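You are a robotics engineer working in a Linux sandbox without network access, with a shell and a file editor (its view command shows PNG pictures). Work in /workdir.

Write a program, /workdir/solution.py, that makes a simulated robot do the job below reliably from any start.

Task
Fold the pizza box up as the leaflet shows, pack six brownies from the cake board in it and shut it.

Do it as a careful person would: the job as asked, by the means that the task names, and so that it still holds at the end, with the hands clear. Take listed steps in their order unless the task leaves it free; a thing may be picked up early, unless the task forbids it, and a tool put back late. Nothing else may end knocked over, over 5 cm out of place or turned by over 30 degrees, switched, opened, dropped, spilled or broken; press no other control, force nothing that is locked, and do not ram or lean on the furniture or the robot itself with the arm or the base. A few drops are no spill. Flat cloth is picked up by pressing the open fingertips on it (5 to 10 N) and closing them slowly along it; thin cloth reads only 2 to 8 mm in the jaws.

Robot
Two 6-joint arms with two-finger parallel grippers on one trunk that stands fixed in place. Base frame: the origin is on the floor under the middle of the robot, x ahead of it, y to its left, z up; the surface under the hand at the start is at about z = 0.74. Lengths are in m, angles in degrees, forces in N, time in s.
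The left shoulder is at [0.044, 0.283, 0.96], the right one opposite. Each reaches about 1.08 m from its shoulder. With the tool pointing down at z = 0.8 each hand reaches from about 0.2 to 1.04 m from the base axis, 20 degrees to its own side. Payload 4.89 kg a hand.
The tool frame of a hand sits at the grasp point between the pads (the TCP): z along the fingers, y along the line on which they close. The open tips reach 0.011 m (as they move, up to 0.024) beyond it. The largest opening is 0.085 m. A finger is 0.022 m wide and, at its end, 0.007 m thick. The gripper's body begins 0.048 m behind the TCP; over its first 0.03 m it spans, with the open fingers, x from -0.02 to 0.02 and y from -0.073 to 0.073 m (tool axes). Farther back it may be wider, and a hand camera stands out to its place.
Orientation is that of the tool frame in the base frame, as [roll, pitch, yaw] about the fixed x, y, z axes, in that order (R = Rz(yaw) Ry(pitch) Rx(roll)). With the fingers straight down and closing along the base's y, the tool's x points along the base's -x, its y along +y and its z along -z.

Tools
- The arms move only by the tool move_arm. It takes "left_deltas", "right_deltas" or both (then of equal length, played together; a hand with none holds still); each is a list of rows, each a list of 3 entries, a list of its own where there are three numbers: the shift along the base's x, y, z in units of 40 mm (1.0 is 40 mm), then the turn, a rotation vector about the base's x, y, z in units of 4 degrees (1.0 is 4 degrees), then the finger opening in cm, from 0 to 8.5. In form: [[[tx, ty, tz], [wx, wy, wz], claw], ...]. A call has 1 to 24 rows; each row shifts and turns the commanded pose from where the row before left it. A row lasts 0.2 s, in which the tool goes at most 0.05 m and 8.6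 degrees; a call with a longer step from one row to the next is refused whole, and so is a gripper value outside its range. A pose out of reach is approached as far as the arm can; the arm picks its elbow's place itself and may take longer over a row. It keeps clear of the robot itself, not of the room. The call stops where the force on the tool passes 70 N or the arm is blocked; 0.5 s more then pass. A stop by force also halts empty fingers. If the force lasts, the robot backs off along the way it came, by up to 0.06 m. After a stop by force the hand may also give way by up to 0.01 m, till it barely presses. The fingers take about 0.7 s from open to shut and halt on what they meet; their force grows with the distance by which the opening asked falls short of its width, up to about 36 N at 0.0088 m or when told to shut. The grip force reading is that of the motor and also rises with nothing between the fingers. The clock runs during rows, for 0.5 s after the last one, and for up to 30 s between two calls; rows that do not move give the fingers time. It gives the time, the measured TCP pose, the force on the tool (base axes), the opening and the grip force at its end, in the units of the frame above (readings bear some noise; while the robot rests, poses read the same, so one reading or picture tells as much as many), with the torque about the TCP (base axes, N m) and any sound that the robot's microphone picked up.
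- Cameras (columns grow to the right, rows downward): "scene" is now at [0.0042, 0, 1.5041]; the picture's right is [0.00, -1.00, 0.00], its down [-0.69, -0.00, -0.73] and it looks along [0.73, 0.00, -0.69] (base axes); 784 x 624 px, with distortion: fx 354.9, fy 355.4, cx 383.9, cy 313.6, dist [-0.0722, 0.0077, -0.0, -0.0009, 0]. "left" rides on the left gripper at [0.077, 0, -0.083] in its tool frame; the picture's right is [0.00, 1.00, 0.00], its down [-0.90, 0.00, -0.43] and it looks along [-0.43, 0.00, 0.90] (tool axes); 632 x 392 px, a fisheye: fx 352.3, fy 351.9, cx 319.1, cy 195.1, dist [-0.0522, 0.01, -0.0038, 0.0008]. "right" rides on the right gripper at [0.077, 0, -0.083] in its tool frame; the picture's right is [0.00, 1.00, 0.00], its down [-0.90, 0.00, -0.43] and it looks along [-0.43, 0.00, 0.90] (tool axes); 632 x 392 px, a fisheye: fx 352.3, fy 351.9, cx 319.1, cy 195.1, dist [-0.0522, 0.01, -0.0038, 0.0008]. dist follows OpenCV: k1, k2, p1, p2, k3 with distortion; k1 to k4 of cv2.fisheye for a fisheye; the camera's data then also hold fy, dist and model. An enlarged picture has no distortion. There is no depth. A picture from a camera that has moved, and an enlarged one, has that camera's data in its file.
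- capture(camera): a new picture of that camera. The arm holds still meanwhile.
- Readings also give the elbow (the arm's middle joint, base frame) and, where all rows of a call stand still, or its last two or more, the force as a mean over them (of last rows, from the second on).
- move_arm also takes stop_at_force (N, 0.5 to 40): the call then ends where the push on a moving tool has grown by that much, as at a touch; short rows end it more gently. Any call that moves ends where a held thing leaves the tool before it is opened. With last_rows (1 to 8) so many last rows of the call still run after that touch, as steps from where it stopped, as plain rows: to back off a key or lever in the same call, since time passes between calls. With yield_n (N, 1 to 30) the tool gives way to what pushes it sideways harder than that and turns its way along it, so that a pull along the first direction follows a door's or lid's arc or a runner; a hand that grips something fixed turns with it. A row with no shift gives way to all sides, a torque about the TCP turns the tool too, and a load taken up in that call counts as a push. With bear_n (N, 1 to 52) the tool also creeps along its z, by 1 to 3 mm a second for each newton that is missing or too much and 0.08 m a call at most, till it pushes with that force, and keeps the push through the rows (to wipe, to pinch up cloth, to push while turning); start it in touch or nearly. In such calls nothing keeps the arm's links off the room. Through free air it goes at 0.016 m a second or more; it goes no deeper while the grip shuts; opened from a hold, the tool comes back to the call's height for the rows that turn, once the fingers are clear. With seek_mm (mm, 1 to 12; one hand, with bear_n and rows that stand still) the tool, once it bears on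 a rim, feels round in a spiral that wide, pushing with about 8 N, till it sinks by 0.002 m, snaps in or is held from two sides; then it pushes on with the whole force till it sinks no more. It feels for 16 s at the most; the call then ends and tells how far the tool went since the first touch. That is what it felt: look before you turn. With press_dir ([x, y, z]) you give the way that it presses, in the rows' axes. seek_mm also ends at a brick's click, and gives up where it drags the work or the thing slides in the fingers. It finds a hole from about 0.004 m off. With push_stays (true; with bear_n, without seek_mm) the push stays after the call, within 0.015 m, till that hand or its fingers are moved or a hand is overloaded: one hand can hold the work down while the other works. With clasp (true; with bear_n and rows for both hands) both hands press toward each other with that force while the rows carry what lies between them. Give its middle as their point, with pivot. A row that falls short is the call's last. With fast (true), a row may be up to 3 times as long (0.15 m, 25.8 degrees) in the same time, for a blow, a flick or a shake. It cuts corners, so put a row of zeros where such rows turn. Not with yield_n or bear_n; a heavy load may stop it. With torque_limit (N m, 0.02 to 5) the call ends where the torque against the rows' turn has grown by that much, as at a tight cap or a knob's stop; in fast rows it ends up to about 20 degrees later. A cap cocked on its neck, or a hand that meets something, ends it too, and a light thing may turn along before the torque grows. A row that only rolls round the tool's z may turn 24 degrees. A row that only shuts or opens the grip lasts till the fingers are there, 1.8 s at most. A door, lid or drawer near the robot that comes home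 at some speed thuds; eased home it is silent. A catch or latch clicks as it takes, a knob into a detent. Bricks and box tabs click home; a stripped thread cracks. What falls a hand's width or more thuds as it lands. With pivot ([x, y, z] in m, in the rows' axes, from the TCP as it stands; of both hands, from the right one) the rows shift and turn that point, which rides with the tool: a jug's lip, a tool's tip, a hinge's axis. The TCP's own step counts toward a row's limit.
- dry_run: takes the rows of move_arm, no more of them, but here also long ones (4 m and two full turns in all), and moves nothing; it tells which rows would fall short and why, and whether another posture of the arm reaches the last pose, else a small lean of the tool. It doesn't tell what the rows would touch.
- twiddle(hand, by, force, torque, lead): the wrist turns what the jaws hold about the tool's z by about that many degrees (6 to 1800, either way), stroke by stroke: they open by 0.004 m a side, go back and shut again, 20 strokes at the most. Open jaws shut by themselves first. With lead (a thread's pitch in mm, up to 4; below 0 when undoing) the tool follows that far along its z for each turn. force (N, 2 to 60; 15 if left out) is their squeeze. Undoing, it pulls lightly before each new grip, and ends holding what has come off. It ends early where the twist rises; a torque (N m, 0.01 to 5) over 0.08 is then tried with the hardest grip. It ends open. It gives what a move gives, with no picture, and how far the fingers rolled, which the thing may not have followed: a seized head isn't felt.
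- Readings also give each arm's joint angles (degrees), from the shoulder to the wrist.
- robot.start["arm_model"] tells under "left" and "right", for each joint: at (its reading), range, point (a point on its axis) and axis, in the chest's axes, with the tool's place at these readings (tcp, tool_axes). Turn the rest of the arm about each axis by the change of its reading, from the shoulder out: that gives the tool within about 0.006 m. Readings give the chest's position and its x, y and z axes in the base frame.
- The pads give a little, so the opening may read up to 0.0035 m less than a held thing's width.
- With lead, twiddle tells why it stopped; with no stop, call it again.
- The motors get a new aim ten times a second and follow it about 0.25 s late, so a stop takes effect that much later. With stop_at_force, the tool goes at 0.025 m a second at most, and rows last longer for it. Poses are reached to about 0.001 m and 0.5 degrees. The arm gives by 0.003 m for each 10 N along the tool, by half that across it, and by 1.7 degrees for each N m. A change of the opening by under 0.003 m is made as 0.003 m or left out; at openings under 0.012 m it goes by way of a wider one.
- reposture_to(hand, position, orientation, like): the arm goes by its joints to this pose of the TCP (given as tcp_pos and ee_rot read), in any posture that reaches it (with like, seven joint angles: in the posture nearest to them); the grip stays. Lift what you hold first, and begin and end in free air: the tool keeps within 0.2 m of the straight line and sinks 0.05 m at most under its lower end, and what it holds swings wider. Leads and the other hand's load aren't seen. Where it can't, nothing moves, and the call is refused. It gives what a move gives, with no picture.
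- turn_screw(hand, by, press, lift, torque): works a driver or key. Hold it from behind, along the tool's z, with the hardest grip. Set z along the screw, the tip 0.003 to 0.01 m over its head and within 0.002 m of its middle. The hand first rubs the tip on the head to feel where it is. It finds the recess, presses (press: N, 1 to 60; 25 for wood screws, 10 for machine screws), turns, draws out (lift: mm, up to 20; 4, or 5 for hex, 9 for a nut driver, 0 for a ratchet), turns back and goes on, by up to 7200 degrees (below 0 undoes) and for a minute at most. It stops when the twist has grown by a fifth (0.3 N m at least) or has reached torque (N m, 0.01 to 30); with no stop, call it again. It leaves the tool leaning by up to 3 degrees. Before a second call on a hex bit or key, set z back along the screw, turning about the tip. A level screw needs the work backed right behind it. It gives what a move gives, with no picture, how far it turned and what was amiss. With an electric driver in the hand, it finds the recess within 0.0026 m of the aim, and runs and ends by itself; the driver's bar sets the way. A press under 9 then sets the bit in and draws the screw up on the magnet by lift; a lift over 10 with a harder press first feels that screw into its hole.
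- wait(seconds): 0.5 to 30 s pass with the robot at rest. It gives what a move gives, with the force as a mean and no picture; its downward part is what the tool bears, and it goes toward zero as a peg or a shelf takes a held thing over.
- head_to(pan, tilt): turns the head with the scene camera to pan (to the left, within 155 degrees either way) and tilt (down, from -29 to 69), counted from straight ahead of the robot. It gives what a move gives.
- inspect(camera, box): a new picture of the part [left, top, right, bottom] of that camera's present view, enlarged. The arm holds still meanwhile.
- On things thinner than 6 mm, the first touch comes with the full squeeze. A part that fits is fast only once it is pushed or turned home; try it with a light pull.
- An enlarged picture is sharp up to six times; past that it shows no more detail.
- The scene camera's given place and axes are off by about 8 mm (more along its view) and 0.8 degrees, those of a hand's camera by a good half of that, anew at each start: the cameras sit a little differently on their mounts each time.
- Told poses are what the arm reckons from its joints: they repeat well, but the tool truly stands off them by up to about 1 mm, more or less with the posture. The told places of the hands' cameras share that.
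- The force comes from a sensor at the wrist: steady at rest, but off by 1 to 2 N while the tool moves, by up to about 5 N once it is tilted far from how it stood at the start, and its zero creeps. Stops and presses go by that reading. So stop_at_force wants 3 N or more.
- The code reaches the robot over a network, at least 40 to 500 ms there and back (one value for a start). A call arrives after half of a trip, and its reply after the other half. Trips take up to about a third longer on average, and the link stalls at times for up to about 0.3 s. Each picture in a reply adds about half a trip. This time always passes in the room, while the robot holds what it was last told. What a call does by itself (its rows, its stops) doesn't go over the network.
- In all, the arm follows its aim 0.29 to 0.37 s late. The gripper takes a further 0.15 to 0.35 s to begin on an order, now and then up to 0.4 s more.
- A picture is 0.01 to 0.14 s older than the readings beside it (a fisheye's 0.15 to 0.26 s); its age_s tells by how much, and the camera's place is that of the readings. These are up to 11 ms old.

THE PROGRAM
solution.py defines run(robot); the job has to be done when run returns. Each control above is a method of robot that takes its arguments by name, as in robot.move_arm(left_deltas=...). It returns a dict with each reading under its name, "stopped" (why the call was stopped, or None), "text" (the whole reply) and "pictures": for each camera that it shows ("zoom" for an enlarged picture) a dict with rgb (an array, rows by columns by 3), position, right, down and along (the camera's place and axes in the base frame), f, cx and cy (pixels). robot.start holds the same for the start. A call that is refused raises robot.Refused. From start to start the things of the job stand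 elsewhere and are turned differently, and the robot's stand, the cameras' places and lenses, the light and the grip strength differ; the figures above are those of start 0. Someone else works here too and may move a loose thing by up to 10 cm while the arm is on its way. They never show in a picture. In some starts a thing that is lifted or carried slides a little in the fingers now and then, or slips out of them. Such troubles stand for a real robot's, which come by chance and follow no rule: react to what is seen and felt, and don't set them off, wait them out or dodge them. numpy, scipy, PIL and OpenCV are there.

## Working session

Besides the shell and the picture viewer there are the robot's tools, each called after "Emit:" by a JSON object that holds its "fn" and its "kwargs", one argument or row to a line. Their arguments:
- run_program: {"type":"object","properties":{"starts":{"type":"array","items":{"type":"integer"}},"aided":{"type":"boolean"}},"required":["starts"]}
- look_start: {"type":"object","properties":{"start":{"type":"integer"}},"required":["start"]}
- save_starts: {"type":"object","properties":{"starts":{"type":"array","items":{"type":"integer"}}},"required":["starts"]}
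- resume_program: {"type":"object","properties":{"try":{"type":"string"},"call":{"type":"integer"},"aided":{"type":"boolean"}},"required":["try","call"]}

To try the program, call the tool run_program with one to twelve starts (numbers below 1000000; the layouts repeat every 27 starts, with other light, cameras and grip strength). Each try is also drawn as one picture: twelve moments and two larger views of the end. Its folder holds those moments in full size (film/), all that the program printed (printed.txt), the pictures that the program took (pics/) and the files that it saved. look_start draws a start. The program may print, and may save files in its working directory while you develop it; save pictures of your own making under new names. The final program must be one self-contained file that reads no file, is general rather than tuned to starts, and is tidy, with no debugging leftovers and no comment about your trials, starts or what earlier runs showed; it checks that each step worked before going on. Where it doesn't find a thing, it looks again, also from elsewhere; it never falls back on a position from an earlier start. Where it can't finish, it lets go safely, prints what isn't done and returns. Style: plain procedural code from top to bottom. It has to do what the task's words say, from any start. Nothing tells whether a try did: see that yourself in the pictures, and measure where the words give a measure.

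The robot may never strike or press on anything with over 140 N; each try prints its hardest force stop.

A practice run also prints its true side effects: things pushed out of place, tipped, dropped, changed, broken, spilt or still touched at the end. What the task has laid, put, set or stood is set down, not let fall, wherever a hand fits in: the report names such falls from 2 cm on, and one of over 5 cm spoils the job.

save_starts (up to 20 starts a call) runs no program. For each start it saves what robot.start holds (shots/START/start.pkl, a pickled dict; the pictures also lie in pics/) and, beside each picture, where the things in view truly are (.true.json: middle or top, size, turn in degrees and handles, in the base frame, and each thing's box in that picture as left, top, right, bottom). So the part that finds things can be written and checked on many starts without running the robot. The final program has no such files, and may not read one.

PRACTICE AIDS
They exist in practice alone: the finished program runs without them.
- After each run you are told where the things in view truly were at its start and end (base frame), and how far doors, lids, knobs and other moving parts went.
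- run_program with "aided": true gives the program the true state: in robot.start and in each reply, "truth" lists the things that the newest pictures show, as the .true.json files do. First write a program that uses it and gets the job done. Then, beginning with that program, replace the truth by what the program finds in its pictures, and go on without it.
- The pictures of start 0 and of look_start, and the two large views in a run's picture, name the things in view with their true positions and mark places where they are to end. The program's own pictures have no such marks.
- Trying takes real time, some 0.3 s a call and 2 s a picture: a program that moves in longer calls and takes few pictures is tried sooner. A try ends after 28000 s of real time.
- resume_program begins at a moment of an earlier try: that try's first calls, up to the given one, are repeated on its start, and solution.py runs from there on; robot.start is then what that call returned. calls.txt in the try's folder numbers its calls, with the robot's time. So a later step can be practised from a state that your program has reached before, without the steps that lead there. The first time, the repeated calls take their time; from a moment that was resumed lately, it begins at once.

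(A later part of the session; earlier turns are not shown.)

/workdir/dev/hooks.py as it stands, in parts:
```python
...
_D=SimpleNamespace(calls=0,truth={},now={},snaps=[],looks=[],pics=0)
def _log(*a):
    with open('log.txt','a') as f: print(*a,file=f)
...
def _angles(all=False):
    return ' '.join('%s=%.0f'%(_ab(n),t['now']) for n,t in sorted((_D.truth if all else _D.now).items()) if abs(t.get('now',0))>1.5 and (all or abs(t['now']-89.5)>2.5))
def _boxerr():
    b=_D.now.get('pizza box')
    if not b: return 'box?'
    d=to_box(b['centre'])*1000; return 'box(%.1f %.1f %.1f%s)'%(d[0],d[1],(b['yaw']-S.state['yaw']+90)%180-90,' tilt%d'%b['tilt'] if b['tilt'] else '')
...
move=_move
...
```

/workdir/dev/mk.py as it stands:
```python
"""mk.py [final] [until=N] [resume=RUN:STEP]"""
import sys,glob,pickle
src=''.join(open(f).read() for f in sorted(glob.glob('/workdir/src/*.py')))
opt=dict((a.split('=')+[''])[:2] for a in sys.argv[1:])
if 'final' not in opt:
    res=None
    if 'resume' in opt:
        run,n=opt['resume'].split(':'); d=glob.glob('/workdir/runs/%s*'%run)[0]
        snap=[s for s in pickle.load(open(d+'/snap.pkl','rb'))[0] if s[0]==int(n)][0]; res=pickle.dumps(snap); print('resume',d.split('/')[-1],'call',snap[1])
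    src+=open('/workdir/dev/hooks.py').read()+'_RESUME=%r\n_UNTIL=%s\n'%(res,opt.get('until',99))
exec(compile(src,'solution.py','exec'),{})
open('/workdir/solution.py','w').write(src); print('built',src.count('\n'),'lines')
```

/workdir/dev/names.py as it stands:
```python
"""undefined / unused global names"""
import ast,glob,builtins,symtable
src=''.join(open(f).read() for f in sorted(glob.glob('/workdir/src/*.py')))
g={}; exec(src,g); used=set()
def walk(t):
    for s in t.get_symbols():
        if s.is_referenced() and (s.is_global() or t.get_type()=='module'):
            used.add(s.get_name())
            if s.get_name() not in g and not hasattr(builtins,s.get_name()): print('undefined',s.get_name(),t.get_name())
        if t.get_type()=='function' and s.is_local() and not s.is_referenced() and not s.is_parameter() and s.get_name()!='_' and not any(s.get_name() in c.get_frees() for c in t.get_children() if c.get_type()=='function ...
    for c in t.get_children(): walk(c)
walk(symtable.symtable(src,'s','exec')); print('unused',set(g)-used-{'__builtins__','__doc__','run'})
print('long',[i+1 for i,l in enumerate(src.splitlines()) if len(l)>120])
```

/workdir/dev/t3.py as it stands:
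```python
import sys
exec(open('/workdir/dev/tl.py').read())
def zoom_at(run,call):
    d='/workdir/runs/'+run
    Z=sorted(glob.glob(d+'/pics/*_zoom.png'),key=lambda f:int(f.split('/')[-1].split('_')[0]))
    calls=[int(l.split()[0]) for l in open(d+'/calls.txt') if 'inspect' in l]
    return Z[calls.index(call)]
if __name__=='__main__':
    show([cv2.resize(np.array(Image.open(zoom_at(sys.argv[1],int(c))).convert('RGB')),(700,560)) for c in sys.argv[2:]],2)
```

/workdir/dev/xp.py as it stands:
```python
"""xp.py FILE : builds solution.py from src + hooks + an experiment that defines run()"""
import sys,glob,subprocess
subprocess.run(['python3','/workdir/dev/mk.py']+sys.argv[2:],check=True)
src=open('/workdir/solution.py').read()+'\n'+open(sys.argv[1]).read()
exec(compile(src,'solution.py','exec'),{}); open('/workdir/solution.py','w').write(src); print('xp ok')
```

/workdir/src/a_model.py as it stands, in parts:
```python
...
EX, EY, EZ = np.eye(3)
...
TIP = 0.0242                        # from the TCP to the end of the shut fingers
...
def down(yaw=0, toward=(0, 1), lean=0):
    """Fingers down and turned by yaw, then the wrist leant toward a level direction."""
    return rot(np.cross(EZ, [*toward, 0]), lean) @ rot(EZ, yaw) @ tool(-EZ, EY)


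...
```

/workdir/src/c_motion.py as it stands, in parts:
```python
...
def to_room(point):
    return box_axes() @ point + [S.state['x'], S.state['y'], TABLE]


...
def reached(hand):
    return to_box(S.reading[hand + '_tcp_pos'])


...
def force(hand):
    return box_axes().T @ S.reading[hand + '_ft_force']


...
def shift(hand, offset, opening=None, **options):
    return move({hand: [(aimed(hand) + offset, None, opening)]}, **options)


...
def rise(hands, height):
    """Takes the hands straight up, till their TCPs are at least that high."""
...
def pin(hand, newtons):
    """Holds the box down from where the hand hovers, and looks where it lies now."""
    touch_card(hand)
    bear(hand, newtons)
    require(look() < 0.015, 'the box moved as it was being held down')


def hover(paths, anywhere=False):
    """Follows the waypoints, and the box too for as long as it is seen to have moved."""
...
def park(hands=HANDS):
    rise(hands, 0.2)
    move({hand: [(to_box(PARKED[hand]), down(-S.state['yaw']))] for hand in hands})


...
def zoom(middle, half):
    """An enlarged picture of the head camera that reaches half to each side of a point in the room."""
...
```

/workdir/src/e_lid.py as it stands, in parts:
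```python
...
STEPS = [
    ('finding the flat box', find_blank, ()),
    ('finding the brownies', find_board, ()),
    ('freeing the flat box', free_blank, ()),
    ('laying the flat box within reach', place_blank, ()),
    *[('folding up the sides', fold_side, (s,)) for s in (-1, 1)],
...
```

Emit:
{"fn": "resume_program", "kwargs": {
  "try": "053_start15",
  "call": 18,
  "aided": true
}}

```text
start 15: the program ran to its end; ended at 69 s after 44 calls; force stops 0; side effects: none; picture: runs/068_start15/film.png
truly, at the start (base frame, m): pizza box middle [0.767, 0.212, 0.741], turned -4.0 degrees; brownie middle [0.663, -0.136, 0.76], turned -89.0 degrees; pizza box inside top [0.767, 0.213, 0.743], turned -4.0 degrees; brownie middle [0.74, -0.054, 0.76], turned -88.0 degrees; brownie middle [0.743, -0.132, 0.76], turned -88.0 degrees; brownie middle [0.823, -0.129, 0.76], turned -88.0 degrees; brownie middle [0.66, -0.058, 0.76], turned -84.0 degrees; brownie middle [0.82, -0.051, 0.76], turned -84.0 degrees; pizza box left side middle [0.645, 0.221, 0.741], turned to 0.4 degrees (shut 90.0, open 0.0); pizza box left back ear middle [0.653, 0.332, 0.742], turned to 0.3 degrees (shut 90.0, open 0.0); pizza box left front ear middle [0.637, 0.109, 0.741], turned to 0.0 degrees (shut 90.0, open 0.0); pizza box left lid wing middle [0.671, 0.443, 0.743], turned to -0.0 degrees (shut 90.0, open 0.0); pizza box back wall middle [0.775, 0.324, 0.741], turned to -0.0 degrees (shut 90.0, open 0.0); folded teal t-shirt middle [0.735, -0.3, 0.771], turned -89.0 degrees; pizza box front wall middle [0.759, 0.1, 0.741], turned to -0.0 degrees (shut 90.0, open 0.0); pizza box wall top middle [0.756, 0.071, 0.741], turned to 0.0 degrees (shut 90.0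, open 0.0)
truly, at the end (base frame, m): pizza box middle [0.822, 0.231, 0.742], turned -7.0 degrees; brownie middle [0.663, -0.136, 0.76], turned -89.0 degrees; pizza box inside top [0.822, 0.232, 0.743], turned -7.0 degrees; brownie middle [0.74, -0.054, 0.76], turned -88.0 degrees; brownie middle [0.743, -0.132, 0.76], turned -88.0 degrees; brownie middle [0.823, -0.129, 0.76], turned -88.0 degrees; brownie middle [0.66, -0.058, 0.76], turned -84.0 degrees; brownie middle [0.82, -0.051, 0.76], turned -84.0 degrees; pizza box left lid wing middle [0.735, 0.465, 0.743], turned to -0.0 degrees (shut 90.0, open 0.0); folded teal t-shirt middle [0.735, -0.3, 0.771], turned -89.0 degrees; pizza box left back ear middle [0.713, 0.355, 0.741], turned to -0.0 degrees (shut 90.0, open 0.0); folded teal t-shirt middle [0.745, -0.296, 0.75], turned -91.0 degrees; pizza box lid flap middle [0.859, 0.551, 0.744], turned to -0.8 degrees (shut 90.0, open 0.0); pizza box lid middle [0.847, 0.449, 0.743], turned to 1.0 degrees (shut 90.0, open 0.0)
truly, parts that move: pizza box left side turns from 90 (shut) to 0 (open) degrees: 0.4 at the start, 0.4 to 1 on the way, 0.5 at the end; pizza box left back ear turns from 90 (shut) to 0 (open) degrees: 0.3 at the start, -0 to 0.3 on the way, -0 at the end; pizza box left front ear turns from 90 (shut) to 0 (open) degrees: 0 at the start, 0 to 0 on the way, 0 at the end; pizza box left lid wing turns from 90 (shut) to 0 (open) degrees: -0 at the start, -0 to -0 on the way, -0 at the end; pizza box back wall turns from 90 (shut) to 0 (open) degrees: -0 at the start, -0 to 0.1 on the way, 0 at the end; pizza box front wall turns from 90 (shut) to 0 (open) degrees: -0 at the start, -0 to -0 on the way, -0 at the end; pizza box wall top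 turns from 90 (shut) to 0 (open) degrees: 0 at the start, 0 to 0 on the way, 0 at the end; pizza box lid flap turns from 90 (shut) to 0 (open) degrees: -0.4 at the start, -0.8 to -0.4 on the way, -0.8 at the end
The box is folded, packed with six brownies and shut.
```

```bash
cd /workdir && W=170 ./g 068 '^  X|FAIL|STOP|hover'; ls runs/068_start15 runs/068_start15/pics | head -40
```

```text
== runs/068_start15
 m 22 hover:542 l[75.5 166.2 114.7] F[0.2 -0.2 1.3] w0.0 r[-44.6 105.6 90.9] F[-0.9 -1.7 0.5] w0.0 rlw=3 box(0.1 0.1 0.2)
 LOOK 23 hover:544/look ok box(0.1 0.0 0.1) q233 | true rlw=3
 m 24 hover:549 l[75.7 166. 114.7] F[-0.1 -0.2 0.9] w0.0 r[-44.3 105.3 90.6] F[-0.7 -1.1 0.7] w0.0 rlw=3 box(0.1 0.0 0.1)
 m 26 pin:535/touch_card r[-44.2 105.9 26.9] F[-0.4 -0.8 1.3] w0.0 STOP 10 (right hand): the force on the tool changed by as mu rbe=2 rlw=3 box(0.1 0.0 0.1)
 X start 30 [89.5 170.1 34.7] [-0.1 -0.4 1.6] [-44.7 105.1 25.5] [-8.2 -8.6 50.1] rbe=2 rlw=3 box(-0.3 -0.0 -0.6)
 m 31 shift:505 l[110.9 178.2 35.6] F[-1.4 -0.9 1.5] w0.0 (r z25.5 F[-8.4 -9.5 50.8]) STOP 14 (left hand): the force on the tool changed by as muc rbe=2 rlw=3 box(0.7 0.1
 X 0 33 [113. 178.6 35.3] [-15.8 -4.8 4.2] [-43.8 105.9 25.5] [-5.3 -6.3 50.5] rbe=2 rlw=3 box(0.7 1.1 -0.6)
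 X 1 35 [117.1 179.5 35.7] [-26.7 -9.2 6.1] [-40.1 107.1 25.5] [4.2 0.4 47.4] rbe=2 rlw=3 box(4.6 2.4 -0.6)
 X 2 37 [120.9 179.9 36.] [-36.1 -12.7 7.4] [-37.5 107.7 25.4] [13.4 6.7 49.5] rlw=3 box(7.6 2.6 -0.6)
 X 3 39 [125.6 180.8 36.3] [-43.7 -15.9 9.4] [-35.2 107.7 25.3] [19.3 8.3 50.] rlw=3 box(11.5 3.9 -0.6)
 X 4 41 [131.9 182.5 36.3] [-44.5 -18.2 10.7] [-34.8 107. 25.5] [19.8 6.9 49.9] rlw=3 box(17.4 5.4 -0.6)
 X 5 43 [138.7 184.9 36.5] [-45.7 -17.4 9.9] [-34.6 106.9 25.5] [20.4 6.3 49.9] rlw=3 box(24.2 7.9 -0.6)
 X 6 45 [145.1 186.9 36.5] [-45.5 -16.8 10.8] [-34.6 106.7 25.5] [20.6 6.2 49.1] rlw=3 box(31.0 10.4 -0.6)
 X 7 47 [152.1 189.2 36.7] [-46.2 -17.4 10.2] [-33.9 107. 25.4] [20.4 5.9 50.2] rlw=3 box(37.9 13.0 -0.6)
 X 8 49 [158.3 191.3 36.7] [-45.7 -16.5 10.8] [-33.9 107. 25.3] [20.9 6.1 50.1] rlw=3 box(43.8 14.4 -1.6)
 X 9 51 [165. 193.2 36.9] [-45.7 -16.9 10.2] [-33.9 107. 25.3] [21.2 6. 50.] rlw=3 box(49.6 16.9 -1.6)
 X 10 53 [172. 195.9 37.] [-45.1 -16.8 9.8] [-33.9 107. 25.3] [20.8 5.5 50.2] rlw=3 box(56.4 19.4 -1.6)
 X 11 55 [178.7 198.1 37.2] [-45.1 -16.9 12.] [-34.3 107. 25.4] [19.9 5.1 50.5] rlw=2 box(63.2 22.0 -1.6)
 X back 57 [134.8 185.8 55.] [0.5 -0.3 1.1] [-34.4 107. 25.3] [17. 3.2 51.4] rlw=2 box(63.2 22.0 -1.6)
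 X end 62 [-240.4 320.4 308.7] [-0.1 0.1 -0.2] [-161.2 -726.3 310.4] [-0.2 1.1 0.3] box(54.1 23.3 -2.6)
runs/068_start15:
calls.txt
film
film.png
log.txt
pics
printed.txt
snap.pkl
solution.py

runs/068_start15/pics:
023_zoom.json
023_zoom.png
025_scene.json
025_scene.png
029_zoom.json
029_zoom.png
035_zoom.json
035_zoom.png
037_zoom.json
037_zoom.png
041_zoom.json
041_zoom.png
043_zoom.json
043_zoom.png
045_zoom.json
045_zoom.png
047_zoom.json
047_zoom.png
050_zoom.json
050_zoom.png
052_zoom.json
052_zoom.png
054_zoom.json
054_zoom.png
056_zoom.json
056_zoom.png
058_zoom.json
058_zoom.png
061_zoom.json
```

View /workdir/runs/068_start15/film.png

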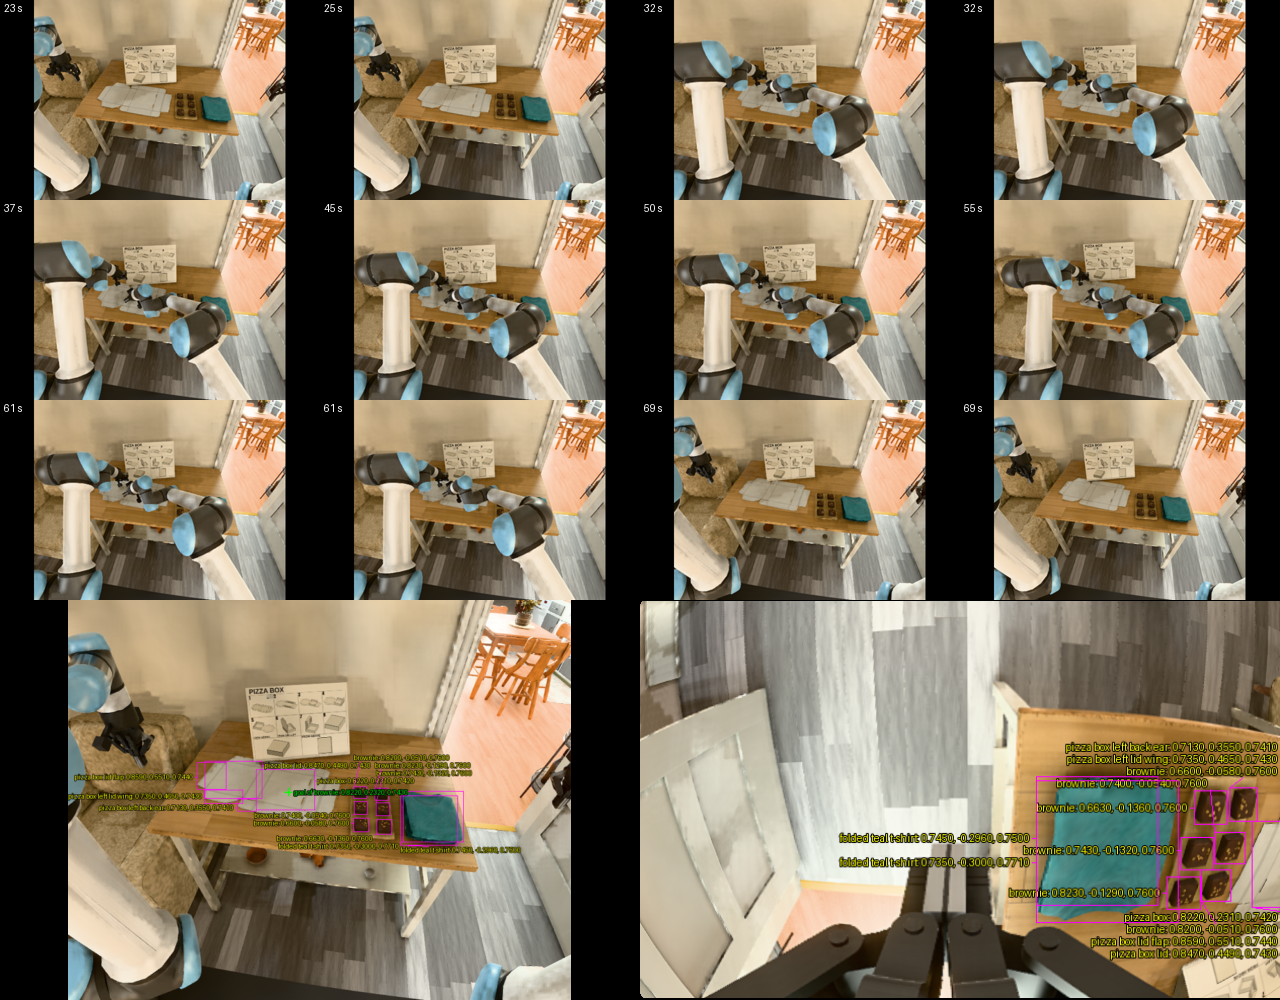

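```bash
cd /workdir && python3 -c "
from PIL import Image
import glob
fs=sorted(glob.glob('runs/068_start15/pics/*zoom.png'))
ims=[Image.open(f) for f in (fs[0],fs[2],fs[-2],fs[-1])]
w,h=ims[0].size
o=Image.new('RGB',(2*w,2*h))
for i,m in enumerate(ims): o.paste(m,((i%2)*w,(i//2)*h))
o.save('o.jpg',quality=90); print(o.size,fs)
"
```

```text
(1568, 1260) ['runs/068_start15/pics/023_zoom.png', 'runs/068_start15/pics/029_zoom.png', 'runs/068_start15/pics/035_zoom.png', 'runs/068_start15/pics/037_zoom.png', 'runs/068_start15/pics/041_zoom.png', 'runs/068_start15/pics/043_zoom.png', 'runs/068_start15/pics/045_zoom.png', 'runs/068_start15/pics/047_zoom.png', 'runs/068_start15/pics/050_zoom.png', 'runs/068_start15/pics/052_zoom.png', 'runs/068_start15/pics/054_zoom.png', 'runs/068_start15/pics/056_zoom.png', 'runs/068_start15/pics/058_zoom.png', 'runs/068_start15/pics/061_zoom.png', 'runs/068_start15/pics/063_zoom.png', 'runs/068_start15/pics/065_zoom.png', 'runs/068_start15/pics/067_zoom.png', 'runs/068_start15/pics/074_zoom.png']
```

View /workdir/o.jpg

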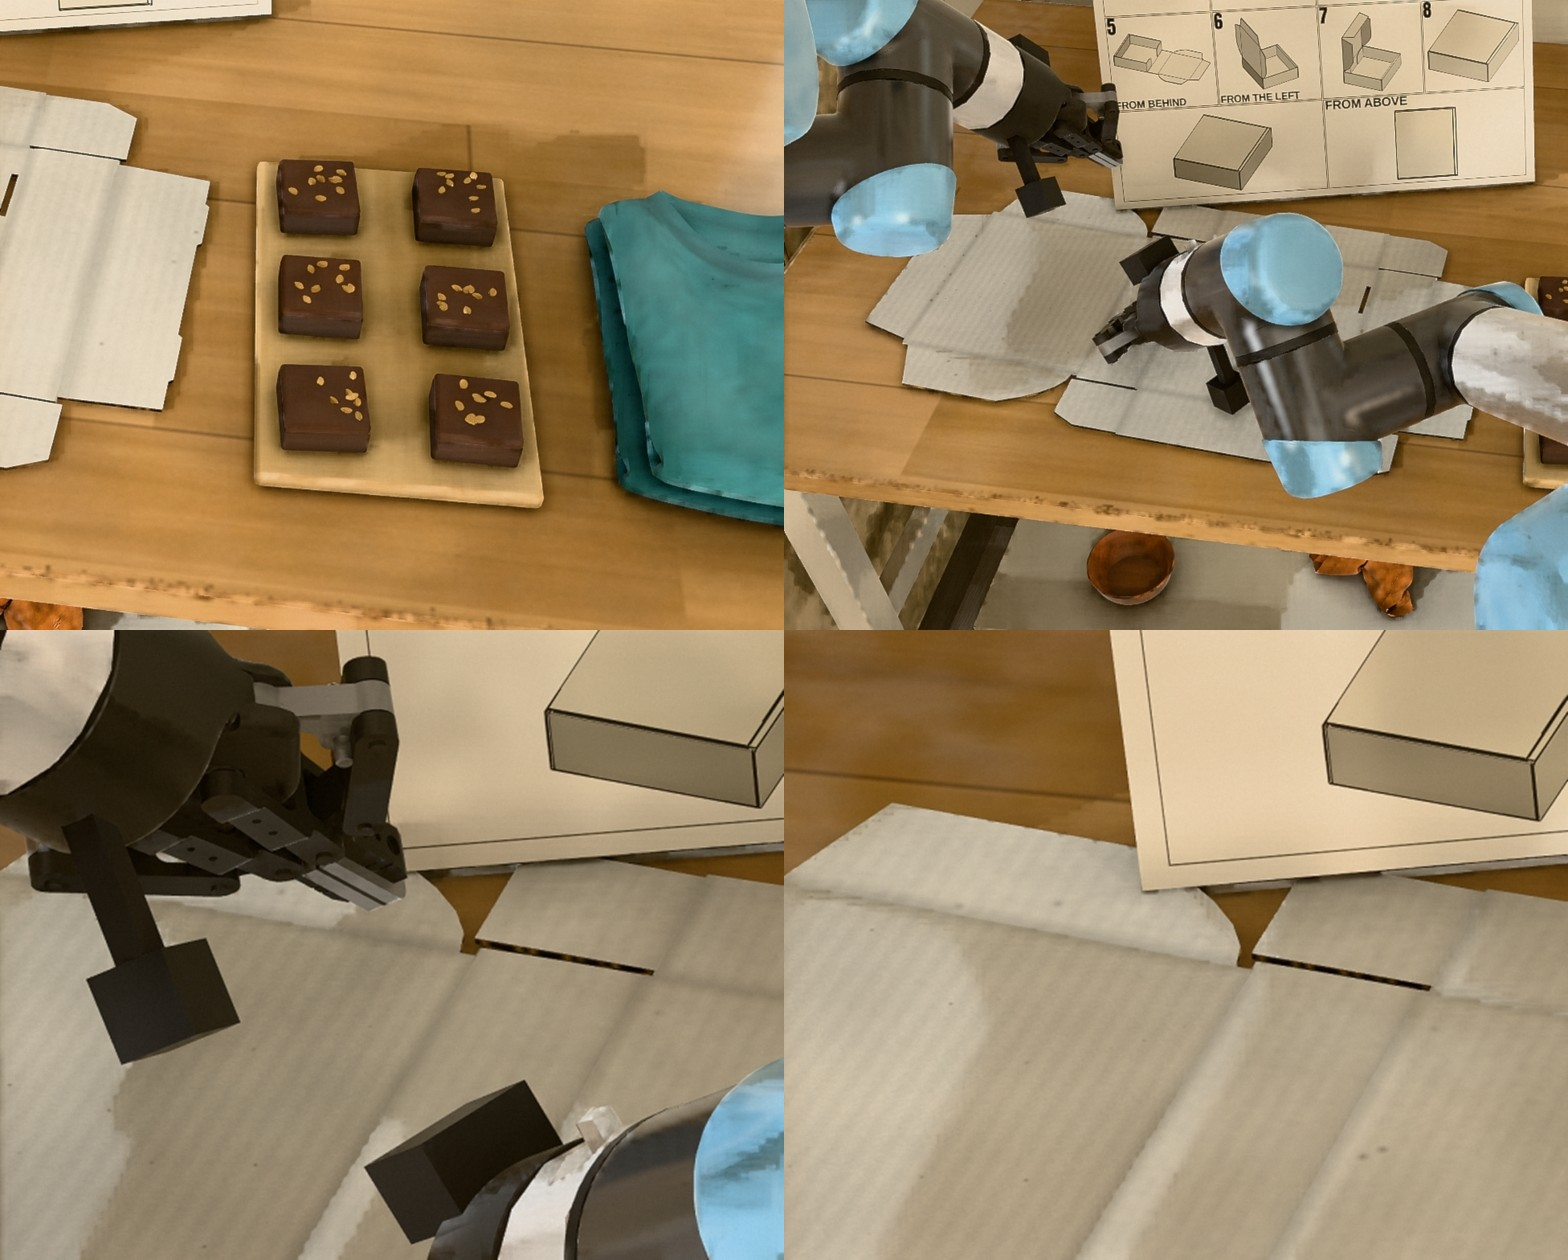

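```bash
cd /workdir && sed -n '/^def _pic/,$p' runs/067_start15/solution.py; W=170 ./g 067 '^  X'; cp -r src keep/src_068
```

```text
def _pic(tag):
    zoom(to_room((0.13,0.17,0.02)),0.12); _log('  X',tag,_D.calls,reached('left')*1000,force('left'),force('right'),_angles(),_boxerr())
def _exp(attempt,*a):
    if attempt: return
    A=np.array([0.124,0.185,0]); n=np.array([0.947,0.32,0]); u=np.array([-0.32,0.947,0])
    turn, holder = down(18, (-1, 0.3), 35), down(59, (-0.6, -1), 48)
    def at(h,side,d): return A+n*(0.577*h+d)+h*EZ-u*side-turn@(0,0,TIP)
    held=np.array([-0.05,0.165,0])
    hover({'left':[(at(0.2,0.03,-0.07),turn,0)],'right':[(held+0.14*EZ,holder,0),(held+0.09*EZ,holder,0)]},anywhere=True)
    pin('right',40)
    move({'left':[(at(0.2,0.03,-0.025),)]})
    _pic('start')
    shift('left',0.04*n,step=0.002,stop_at_force=3)
    for i in range(14):
        shift('left',0.004*n+0.002*EZ,step=0.003); _pic(i)
        w=_D.now.get('right lid wing',{}).get('now',0)
        if w>60 or np.linalg.norm(force('left'))>35: break
    shift('left',-0.06*n-0.02*EZ,step=0.003); _pic('back')
    rise(['right'],0.12); park(); _pic('end')
STEPS[2]=('x',_exp,())
== runs/067_start15
 X start 31 [207.5 190. 220.8] [0.1 -0.4 1.2] [-1.2 -1.2 40.1] rlw=4 box(0.2 1.6 -0.2)
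 X 0 34 [221.4 194.5 223.4] [-4.4 -2.5 2.] [-2.3 -3.4 42.3] rlw=4 box(-0.9 2.5 -1.2)
 X 1 36 [223.6 195.5 225.6] [-8.4 -3.7 1.5] [7.8 9.3 36.2] rlw=4 box(0.1 3.6 -1.2)
 X 2 38 [227.1 196.7 227.2] [-9.9 -4.7 2.1] [4.9 3.6 40.] rlw=4 box(1.0 4.7 -2.2)
 X 3 40 [231. 197.6 229.7] [-9.1 -4.3 2.1] [9.7 9.5 36.5] rlw=3 box(1.9 5.8 -2.2 tilt1)
 X 4 42 [234.8 198.8 231.6] [-9.5 -4. 2.8] [7.4 5. 37.6] llw=2 rlw=2 box(1.8 6.8 -2.2 tilt1)
 X 5 44 [237.4 200.8 233.4] [-11.8 -3.7 3.1] [0.8 -4.3 43.3] llw=2 ls=2 rbe=-2 box(2.7 7.8 -2.2 tilt2)
 X 6 46 [241.6 202.2 236.] [-9.8 -3.9 2.1] [6.2 4. 38.7] llw=2 ls=2 rbe=-3 box(3.6 8.9 -3.2 tilt2)
 X 7 48 [245.1 202.7 237.5] [-11.9 -4. 3.8] [2.9 -2.4 44.6] llw=3 ls=2 rbe=-4 box(4.5 10.0 -3.2 tilt3)
 X 8 50 [249.1 204. 239.6] [-9.3 -4. 2.4] [2. -1.9 40.8] bw=-2 llw=3 ls=2 l=2 rbe=-5 box(6.4 11.2 -3.2 tilt3)
 X 9 52 [253.3 206.2 241.9] [-10.8 -3. 3.3] [-0.5 -7.2 45.9] bw=-2 llw=3 ls=2 l=3 rbe=-6 rlw=-2 box(7.4 12.2 -3.2 tilt4)
 X 10 54 [256.5 207.5 244.] [-7.8 -3.2 2.] [6. 3.8 39.1] bw=-2 llw=3 l=3 rbe=-8 rlw=-2 box(9.3 13.4 -3.2 tilt4)
 X 11 56 [260.3 209.1 246.5] [-9.4 -2.7 2.9] [3.6 -1.3 41.3] bw=-2 llw=3 l=3 rbe=-8 rlw=-2 box(11.3 13.6 -3.2 tilt4)
 X 12 58 [264.1 211. 248.] [-8.8 -1.6 3.6] [5.3 1.6 38.5] bw=-3 llw=4 l=4 rbe=-9 rlw=-3 box(13.2 14.7 -3.2 tilt5)
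 X 13 60 [268.2 211.8 250.6] [-7.7 -1.8 2.7] [2.4 -3.9 39.3] bw=-2 llw=4 l=5 rbe=-9 rlw=-4 box(16.2 15.0 -3.2 tilt5)
 X back 62 [214.8 192.7 228.6] [0.3 -0.6 1.5] [7.6 4.6 39.9] box(16.1 16.0 -4.2)
 X end 67 [-243.8 317.6 309.3] [0.4 -0.3 -0.6] [0. 0. -0.1] box(11.1 15.6 -4.2)
```

```bash
cd /workdir && cat > dev/x15.py <<'EOF'
def _pic(tag):
    zoom(to_room((0.13,0.17,0.02)),0.12); _log('  X',tag,_D.calls,reached('left')*1000,force('left'),reached('right')*1000,force('right'),_angles(),_boxerr())
def _exp(attempt,*a):
    if attempt: return
    A=np.array([0.124,0.185,0]); n=np.array([0.947,0.32,0]); u=np.array([-0.32,0.947,0])
    turn, holder = down(18, (-1, 0.9), 50), down(40, (-1, -0.85), 55)
    def at(h,side,d): return A+n*(0.577*h+d)+h*EZ-u*side-turn@(0,0,TIP)
    held=np.array([0.072,0.175,0])-holder@(0,0,TIP)*(1,1,0)
    hover({'left':[(at(0.2,0.025,-0.05),turn,0)],'right':[(held+(-0.06,-0.05,0.12),holder,0),(held+(-0.02,-0.02,0.06),holder,0)]},anywhere=True)
    move({'right':[(held+0.04*EZ,)]})
    pin('right',52)
    move({'left':[(at(0.2,0.025,-0.025),)]})
    _pic('start')
    shift('left',0.04*n,step=0.002,stop_at_force=3)
    for i in range(14):
        try: shift('left',0.005*n+0.003*EZ,step=0.003)
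        except Failed: pass
        _pic(i)
        w=_D.now.get('right lid wing',{}).get('now',0)
        if w>70 or np.linalg.norm(force('left'))>55: break
    shift('left',-0.07*n-0.03*EZ,step=0.003); _pic('back')
    rise(['right'],0.12); park(); _pic('end')
STEPS[2]=('x',_exp,())
EOF
python3 dev/xp.py dev/x15.py resume=053_start15:2 until=3
```

```text
resume 053_start15 call 18
built 1588 lines
xp ok
```

Emit:
{"fn": "resume_program", "kwargs": {
  "try": "053_start15",
  "call": 18,
  "aided": true
}}

```text
start 15: the program ran to its end; ended at 44 s after 11 calls; force stops 0; side effects: none; picture: runs/069_start15/film.png
truly, at the start (base frame, m): pizza box middle [0.767, 0.212, 0.741], turned -4.0 degrees; brownie middle [0.663, -0.136, 0.76], turned -89.0 degrees; pizza box inside top [0.767, 0.213, 0.743], turned -4.0 degrees; brownie middle [0.74, -0.054, 0.76], turned -88.0 degrees; brownie middle [0.743, -0.132, 0.76], turned -88.0 degrees; brownie middle [0.823, -0.129, 0.76], turned -88.0 degrees; brownie middle [0.66, -0.058, 0.76], turned -84.0 degrees; brownie middle [0.82, -0.051, 0.76], turned -84.0 degrees; pizza box left side middle [0.645, 0.221, 0.741], turned to 0.4 degrees (shut 90.0, open 0.0); pizza box left back ear middle [0.653, 0.332, 0.742], turned to 0.3 degrees (shut 90.0, open 0.0); pizza box left front ear middle [0.637, 0.109, 0.741], turned to 0.0 degrees (shut 90.0, open 0.0); pizza box left lid wing middle [0.671, 0.443, 0.743], turned to -0.0 degrees (shut 90.0, open 0.0); pizza box back wall middle [0.775, 0.324, 0.741], turned to -0.0 degrees (shut 90.0, open 0.0); folded teal t-shirt middle [0.735, -0.3, 0.771], turned -89.0 degrees; pizza box front wall middle [0.759, 0.1, 0.741], turned to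 -0.0 degrees (shut 90.0, open 0.0); pizza box wall top middle [0.756, 0.071, 0.741], turned to 0.0 degrees (shut 90.0, open 0.0)
truly, at the end (base frame, m): pizza box middle [0.767, 0.212, 0.741], turned -4.0 degrees; brownie middle [0.663, -0.136, 0.76], turned -89.0 degrees; pizza box inside top [0.767, 0.213, 0.743], turned -4.0 degrees; brownie middle [0.74, -0.054, 0.76], turned -88.0 degrees; brownie middle [0.743, -0.132, 0.76], turned -88.0 degrees; brownie middle [0.823, -0.129, 0.76], turned -88.0 degrees; brownie middle [0.66, -0.058, 0.76], turned -84.0 degrees; brownie middle [0.82, -0.051, 0.76], turned -84.0 degrees; pizza box left lid wing middle [0.671, 0.443, 0.743], turned to -0.0 degrees (shut 90.0, open 0.0); pizza box lid flap middle [0.791, 0.534, 0.744], turned to -0.4 degrees (shut 90.0, open 0.0); folded teal t-shirt middle [0.735, -0.3, 0.771], turned -89.0 degrees; pizza box left back ear middle [0.653, 0.332, 0.742], turned to 0.3 degrees (shut 90.0, open 0.0); pizza box lid middle [0.783, 0.431, 0.743], turned to 0.9 degrees (shut 90.0, open 0.0); folded teal t-shirt middle [0.745, -0.296, 0.75], turned -91.0 degrees; pizza box back wall middle [0.775, 0.324, 0.741], turned to -0.0 degrees (shut 90.0, open 0.0)
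truly, parts that move: pizza box left side turns from 90 (shut) to 0 (open) degrees: 0.4 at the start, 0.4 to 0.4 on the way, 0.4 at the end; pizza box left back ear turns from 90 (shut) to 0 (open) degrees: 0.3 at the start, 0.3 to 0.3 on the way, 0.3 at the end; pizza box left front ear turns from 90 (shut) to 0 (open) degrees: 0 at the start, 0 to 0 on the way, 0 at the end; pizza box left lid wing turns from 90 (shut) to 0 (open) degrees: -0 at the start, -0 to -0 on the way, -0 at the end; pizza box back wall turns from 90 (shut) to 0 (open) degrees: -0 at the start, -0 to -0 on the way, -0 at the end; pizza box front wall turns from 90 (shut) to 0 (open) degrees: -0 at the start, -0 to -0 on the way, -0 at the end; pizza box wall top turns from 90 (shut) to 0 (open) degrees: 0 at the start, 0 to 0 on the way, 0 at the end; pizza box lid flap turns from 90 (shut) to 0 (open) degrees: -0.4 at the start, -0.4 to -0.4 on the way, -0.4 at the end
The box is folded, packed with six brownies and shut.
```

```bash
cd /workdir && W=170 ./g 069 '^  X|FAIL|STOP|hover'
```

```text
== runs/069_start15
 m 22 hover:542 l[181.3 195.8 215.5] F[0.4 -0.6 1.4] w0.0 r[32.4 139.7 66.2] F[-1.6 -1. 0.3] w0.0 OFF8 rlw=3 box(0.1 0.1 0.2)
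 LOOK 23 hover:544/look ok box(0.0 0.1 0.1) q267 | true rlw=3
 m 24 hover:549 l[181.2 195.7 215.6] F[0.2 -0.4 1.5] w0.0 r[32.8 139.6 65.4] F[-1.1 -0.9 0.4] w0.0 OFF7 rlw=3 box(0.0 0.1 0.1)
FAIL 2 _exp () 0 call 27 there is no card under the fingers | rlw=3 box(0.0 0.1 0.1)
```

```bash
cd /workdir && sed -i 's/down(40, (-1, -0.85), 55)/down(49, (-0.87, -1), 63)/; s/held=np.array(\[0.072,0.175,0\])/held=np.array([0.068,0.158,0])/; s/down(18, (-1, 0.9), 50)/down(18, (-1, 1.0), 45)/' dev/x15.py && python3 dev/xp.py dev/x15.py resume=053_start15:2 until=3
```

```text
resume 053_start15 call 18
built 1588 lines
xp ok
```

Emit:
{"fn": "resume_program", "kwargs": {
  "try": "053_start15",
  "call": 18,
  "aided": true
}}

```text
start 15: the program ran to its end; ended at 43 s after 11 calls; force stops 0; side effects: none; picture: runs/070_start15/film.png
truly, at the start (base frame, m): pizza box middle [0.767, 0.212, 0.741], turned -4.0 degrees; brownie middle [0.663, -0.136, 0.76], turned -89.0 degrees; pizza box inside top [0.767, 0.213, 0.743], turned -4.0 degrees; brownie middle [0.74, -0.054, 0.76], turned -88.0 degrees; brownie middle [0.743, -0.132, 0.76], turned -88.0 degrees; brownie middle [0.823, -0.129, 0.76], turned -88.0 degrees; brownie middle [0.66, -0.058, 0.76], turned -84.0 degrees; brownie middle [0.82, -0.051, 0.76], turned -84.0 degrees; pizza box left side middle [0.645, 0.221, 0.741], turned to 0.4 degrees (shut 90.0, open 0.0); pizza box left back ear middle [0.653, 0.332, 0.742], turned to 0.3 degrees (shut 90.0, open 0.0); pizza box left front ear middle [0.637, 0.109, 0.741], turned to 0.0 degrees (shut 90.0, open 0.0); pizza box left lid wing middle [0.671, 0.443, 0.743], turned to -0.0 degrees (shut 90.0, open 0.0); pizza box back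 wall middle [0.775, 0.324, 0.741], turned to -0.0 degrees (shut 90.0, open 0.0); folded teal t-shirt middle [0.735, -0.3, 0.771], turned -89.0 degrees; pizza box front wall middle [0.759, 0.1, 0.741], turned to -0.0 degrees (shut 90.0, open 0.0); pizza box wall top middle [0.756, 0.071, 0.741], turned to 0.0 degrees (shut 90.0, open 0.0)
truly, at the end (base frame, m): pizza box middle [0.765, 0.214, 0.741], turned -5.0 degrees; brownie middle [0.663, -0.136, 0.76], turned -89.0 degrees; pizza box inside top [0.765, 0.215, 0.743], turned -5.0 degrees; brownie middle [0.74, -0.054, 0.76], turned -88.0 degrees; brownie middle [0.743, -0.132, 0.76], turned -88.0 degrees; brownie middle [0.823, -0.129, 0.76], turned -88.0 degrees; brownie middle [0.66, -0.058, 0.76], turned -84.0 degrees; brownie middle [0.82, -0.051, 0.76], turned -84.0 degrees; pizza box left lid wing middle [0.674, 0.446, 0.743], turned to -0.0 degrees (shut 90.0, open 0.0); folded teal t-shirt middle [0.735, -0.3, 0.771], turned -89.0 degrees; pizza box left back ear middle [0.654, 0.336, 0.741], turned to 0.3 degrees (shut 90.0, open 0.0); pizza box lid flap middle [0.795, 0.535, 0.744], turned to -0.6 degrees (shut 90.0, open 0.0); pizza box lid middle [0.786, 0.432, 0.743], turned to 1.0 degrees (shut 90.0, open 0.0); folded teal t-shirt middle [0.745, -0.296, 0.75], turned -91.0 degrees; pizza box back wall middle [0.776, 0.325, 0.741], turned to -0.0 degrees (shut 90.0, open 0.0)
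truly, parts that move: pizza box left side turns from 90 (shut) to 0 (open) degrees: 0.4 at the start, 0.4 to 0.4 on the way, 0.4 at the end; pizza box left back ear turns from 90 (shut) to 0 (open) degrees: 0.3 at the start, 0.3 to 0.3 on the way, 0.3 at the end; pizza box left front ear turns from 90 (shut) to 0 (open) degrees: 0 at the start, 0 to 0 on the way, 0 at the end; pizza box left lid wing turns from 90 (shut) to 0 (open) degrees: -0 at the start, -0 to -0 on the way, -0 at the end; pizza box back wall turns from 90 (shut) to 0 (open) degrees: -0 at the start, -0.1 to -0 on the way, -0 at the end; pizza box front wall turns from 90 (shut) to 0 (open) degrees: -0 at the start, -0 to -0 on the way, -0 at the end; pizza box wall top turns from 90 (shut) to 0 (open) degrees: 0 at the start, 0 to 0 on the way, 0 at the end; pizza box lid flap turns from 90 (shut) to 0 (open) degrees: -0.4 at the start, -0.6 to -0.4 on the way, -0.6 at the end
The box is folded, packed with six brownies and shut.
```

```bash
cd /workdir && W=170 ./g 070 '^  X|FAIL|STOP|hover'
```

```text
== runs/070_start15
 m 22 hover:542 l[181.3 194.1 217.5] F[0.4 -0.6 1.1] w0.0 r[33.7 120.8 60.6] F[-0.7 -1.3 0.2] w0.0 rlw=3 box(0.1 0.1 0.2)
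 LOOK 23 hover:544/look ok box(0.2 0.3 0.1) q276 | true rlw=3
 m 24 hover:549 l[181.4 194.2 217.7] F[0.2 -0.5 1.3] w0.0 r[34.7 121.4 60.7] F[-0.9 -1.3 0.2] w0.0 rlw=3 box(0.2 0.3 0.1)
FAIL 2 _exp () 0 call 27 there is no card under the fingers | rbe=2 rlw=3 box(0.2 0.3 0.1)
```

```bash
cd /workdir && cat runs/070_start15/log.txt | cut -c1-200 | tail -12
```

```text
  m 22 hover:542 l[181.3 194.1 217.5] F[ 0.4 -0.6  1.1] w0.0 r[ 33.7 120.8  60.6] F[-0.7 -1.3  0.2] w0.0  rlw=3 box(0.1 0.1 0.2)
  LOOK 23 hover:544/look ok box(0.2 0.3 0.1) q276  | true rlw=3
  m 24 hover:549 l[181.4 194.2 217.7] F[ 0.2 -0.5  1.3] w0.0 r[ 34.7 121.4  60.7] F[-0.9 -1.3  0.2] w0.0  rlw=3 box(0.2 0.3 0.1)
  m 25 - r[ 44.8 130.9  49.7] F[-1.2 -1.3  0.3] w0.0 OFF17  rlw=3 box(0.2 0.3 0.1)
  m 26 pin:535/touch_card r[ 44.  130.3  45.2] F[-1.4 -1.3 -0.1] w0.0 OFF5  rlw=3 box(0.2 0.3 0.1)
  m 27 pin:535/touch_card r[ 44.1 130.1  46. ] F[-1.3 -1.   0.3] w0.0 OFF41  rbe=2 rlw=3 box(0.2 0.3 0.1)
FAIL 2 _exp () 0 call 27 there is no card under the fingers | rbe=2 rlw=3 box(0.2 0.3 0.1)
  m 28 clear_hands:1407/rise r[ 43.5 129.4 212.5] F[-1.  -2.1 -0.2] w0.0 OFF8  rbe=2 rlw=3 box(0.2 0.3 -0.9)
  m 29 clear_hands:1410/park l[-240.3  322.7  309.6] F[-0.   0.3 -0.1] w0.0 r[-164.7 -724.2  309.7] F[-0.2  0.3  0.4] w0.0   box(-1.9 2.1 -0.9)
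STEP 2 _exp () call 29 t43 (0.767 0.212 -4.1) box(-1.9 2.1 -0.9) 
END rbe=2 rlw=3 [([-78, -354, 20], 0), ([-7, -267, 20], 0), ([1, -345, 20], 0), ([81, -336, 20], 0), ([-87, -277, 20], 0), ([72, -258, 20], 0)]
```

```bash
cd /workdir; python3 dev/mk.py final; python3 dev/names.py; cat dev/ed.py; cat dev/t7.py | head -50
```

```text
built 1481 lines
undefined y top
undefined lowered top
undefined x top
undefined name top
undefined panel top
undefined s top
undefined e top
undefined slot top
unused local corners block
unused local size block
unused local frames misses
unused local i genexpr
unused local i move
unused local first move
unused local state fit_box
unused local start arc
unused local lift fold_ear
unused local tip roll_front
unused local beneath raise_lid
unused local first fold_flap
unused {'rim_points', 'fold_ear', 'fold_wing', 'fold_side', 'pack_brownie'}
long [973, 1001, 1114, 1316]
def sub(f,a,b,n=1):
    p='/workdir/src/'+f+'.py'; s=open(p).read()
    assert s.count(a)>=1,('missing',a[:60]); assert n==0 or s.count(a)==n,('count',s.count(a),a[:60])
    open(p,'w').write(s.replace(a,b))
def func(f,name,new):
    import re
    p='/workdir/src/'+f+'.py'; s=open(p).read(); i=s.index('def %s('%name)
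    m=re.search(r'\n\n\n(?=\S)',s[i:]); j=i+m.start() if m else len(s.rstrip('\n'))
    s=s[:i]+new.strip('\n')+s[j:] if new else s[:i]+s[j+3:]
    open(p,'w').write(s)
"""runs find_brownies of src on the offline set; t7.py NAME"""
exec(open('/workdir/dev/t3.py').read().split("if __name__")[0])
from multiprocessing import Pool
cv2.setNumThreads(1)
def one(c):
    pic=prepared(load(c['file']),'scene')
    return find_brownies(pic,c['state'],c['board'],c['middle'],c['half'])
if __name__=='__main__':
    C=pickle.load(open('/workdir/dev/br.pkl','rb'))
    with Pool(2) as p: R=p.map(one,C,chunksize=10)
    pickle.dump(R,open('/workdir/dev/br_%s.pkl'%sys.argv[1],'wb'))
```

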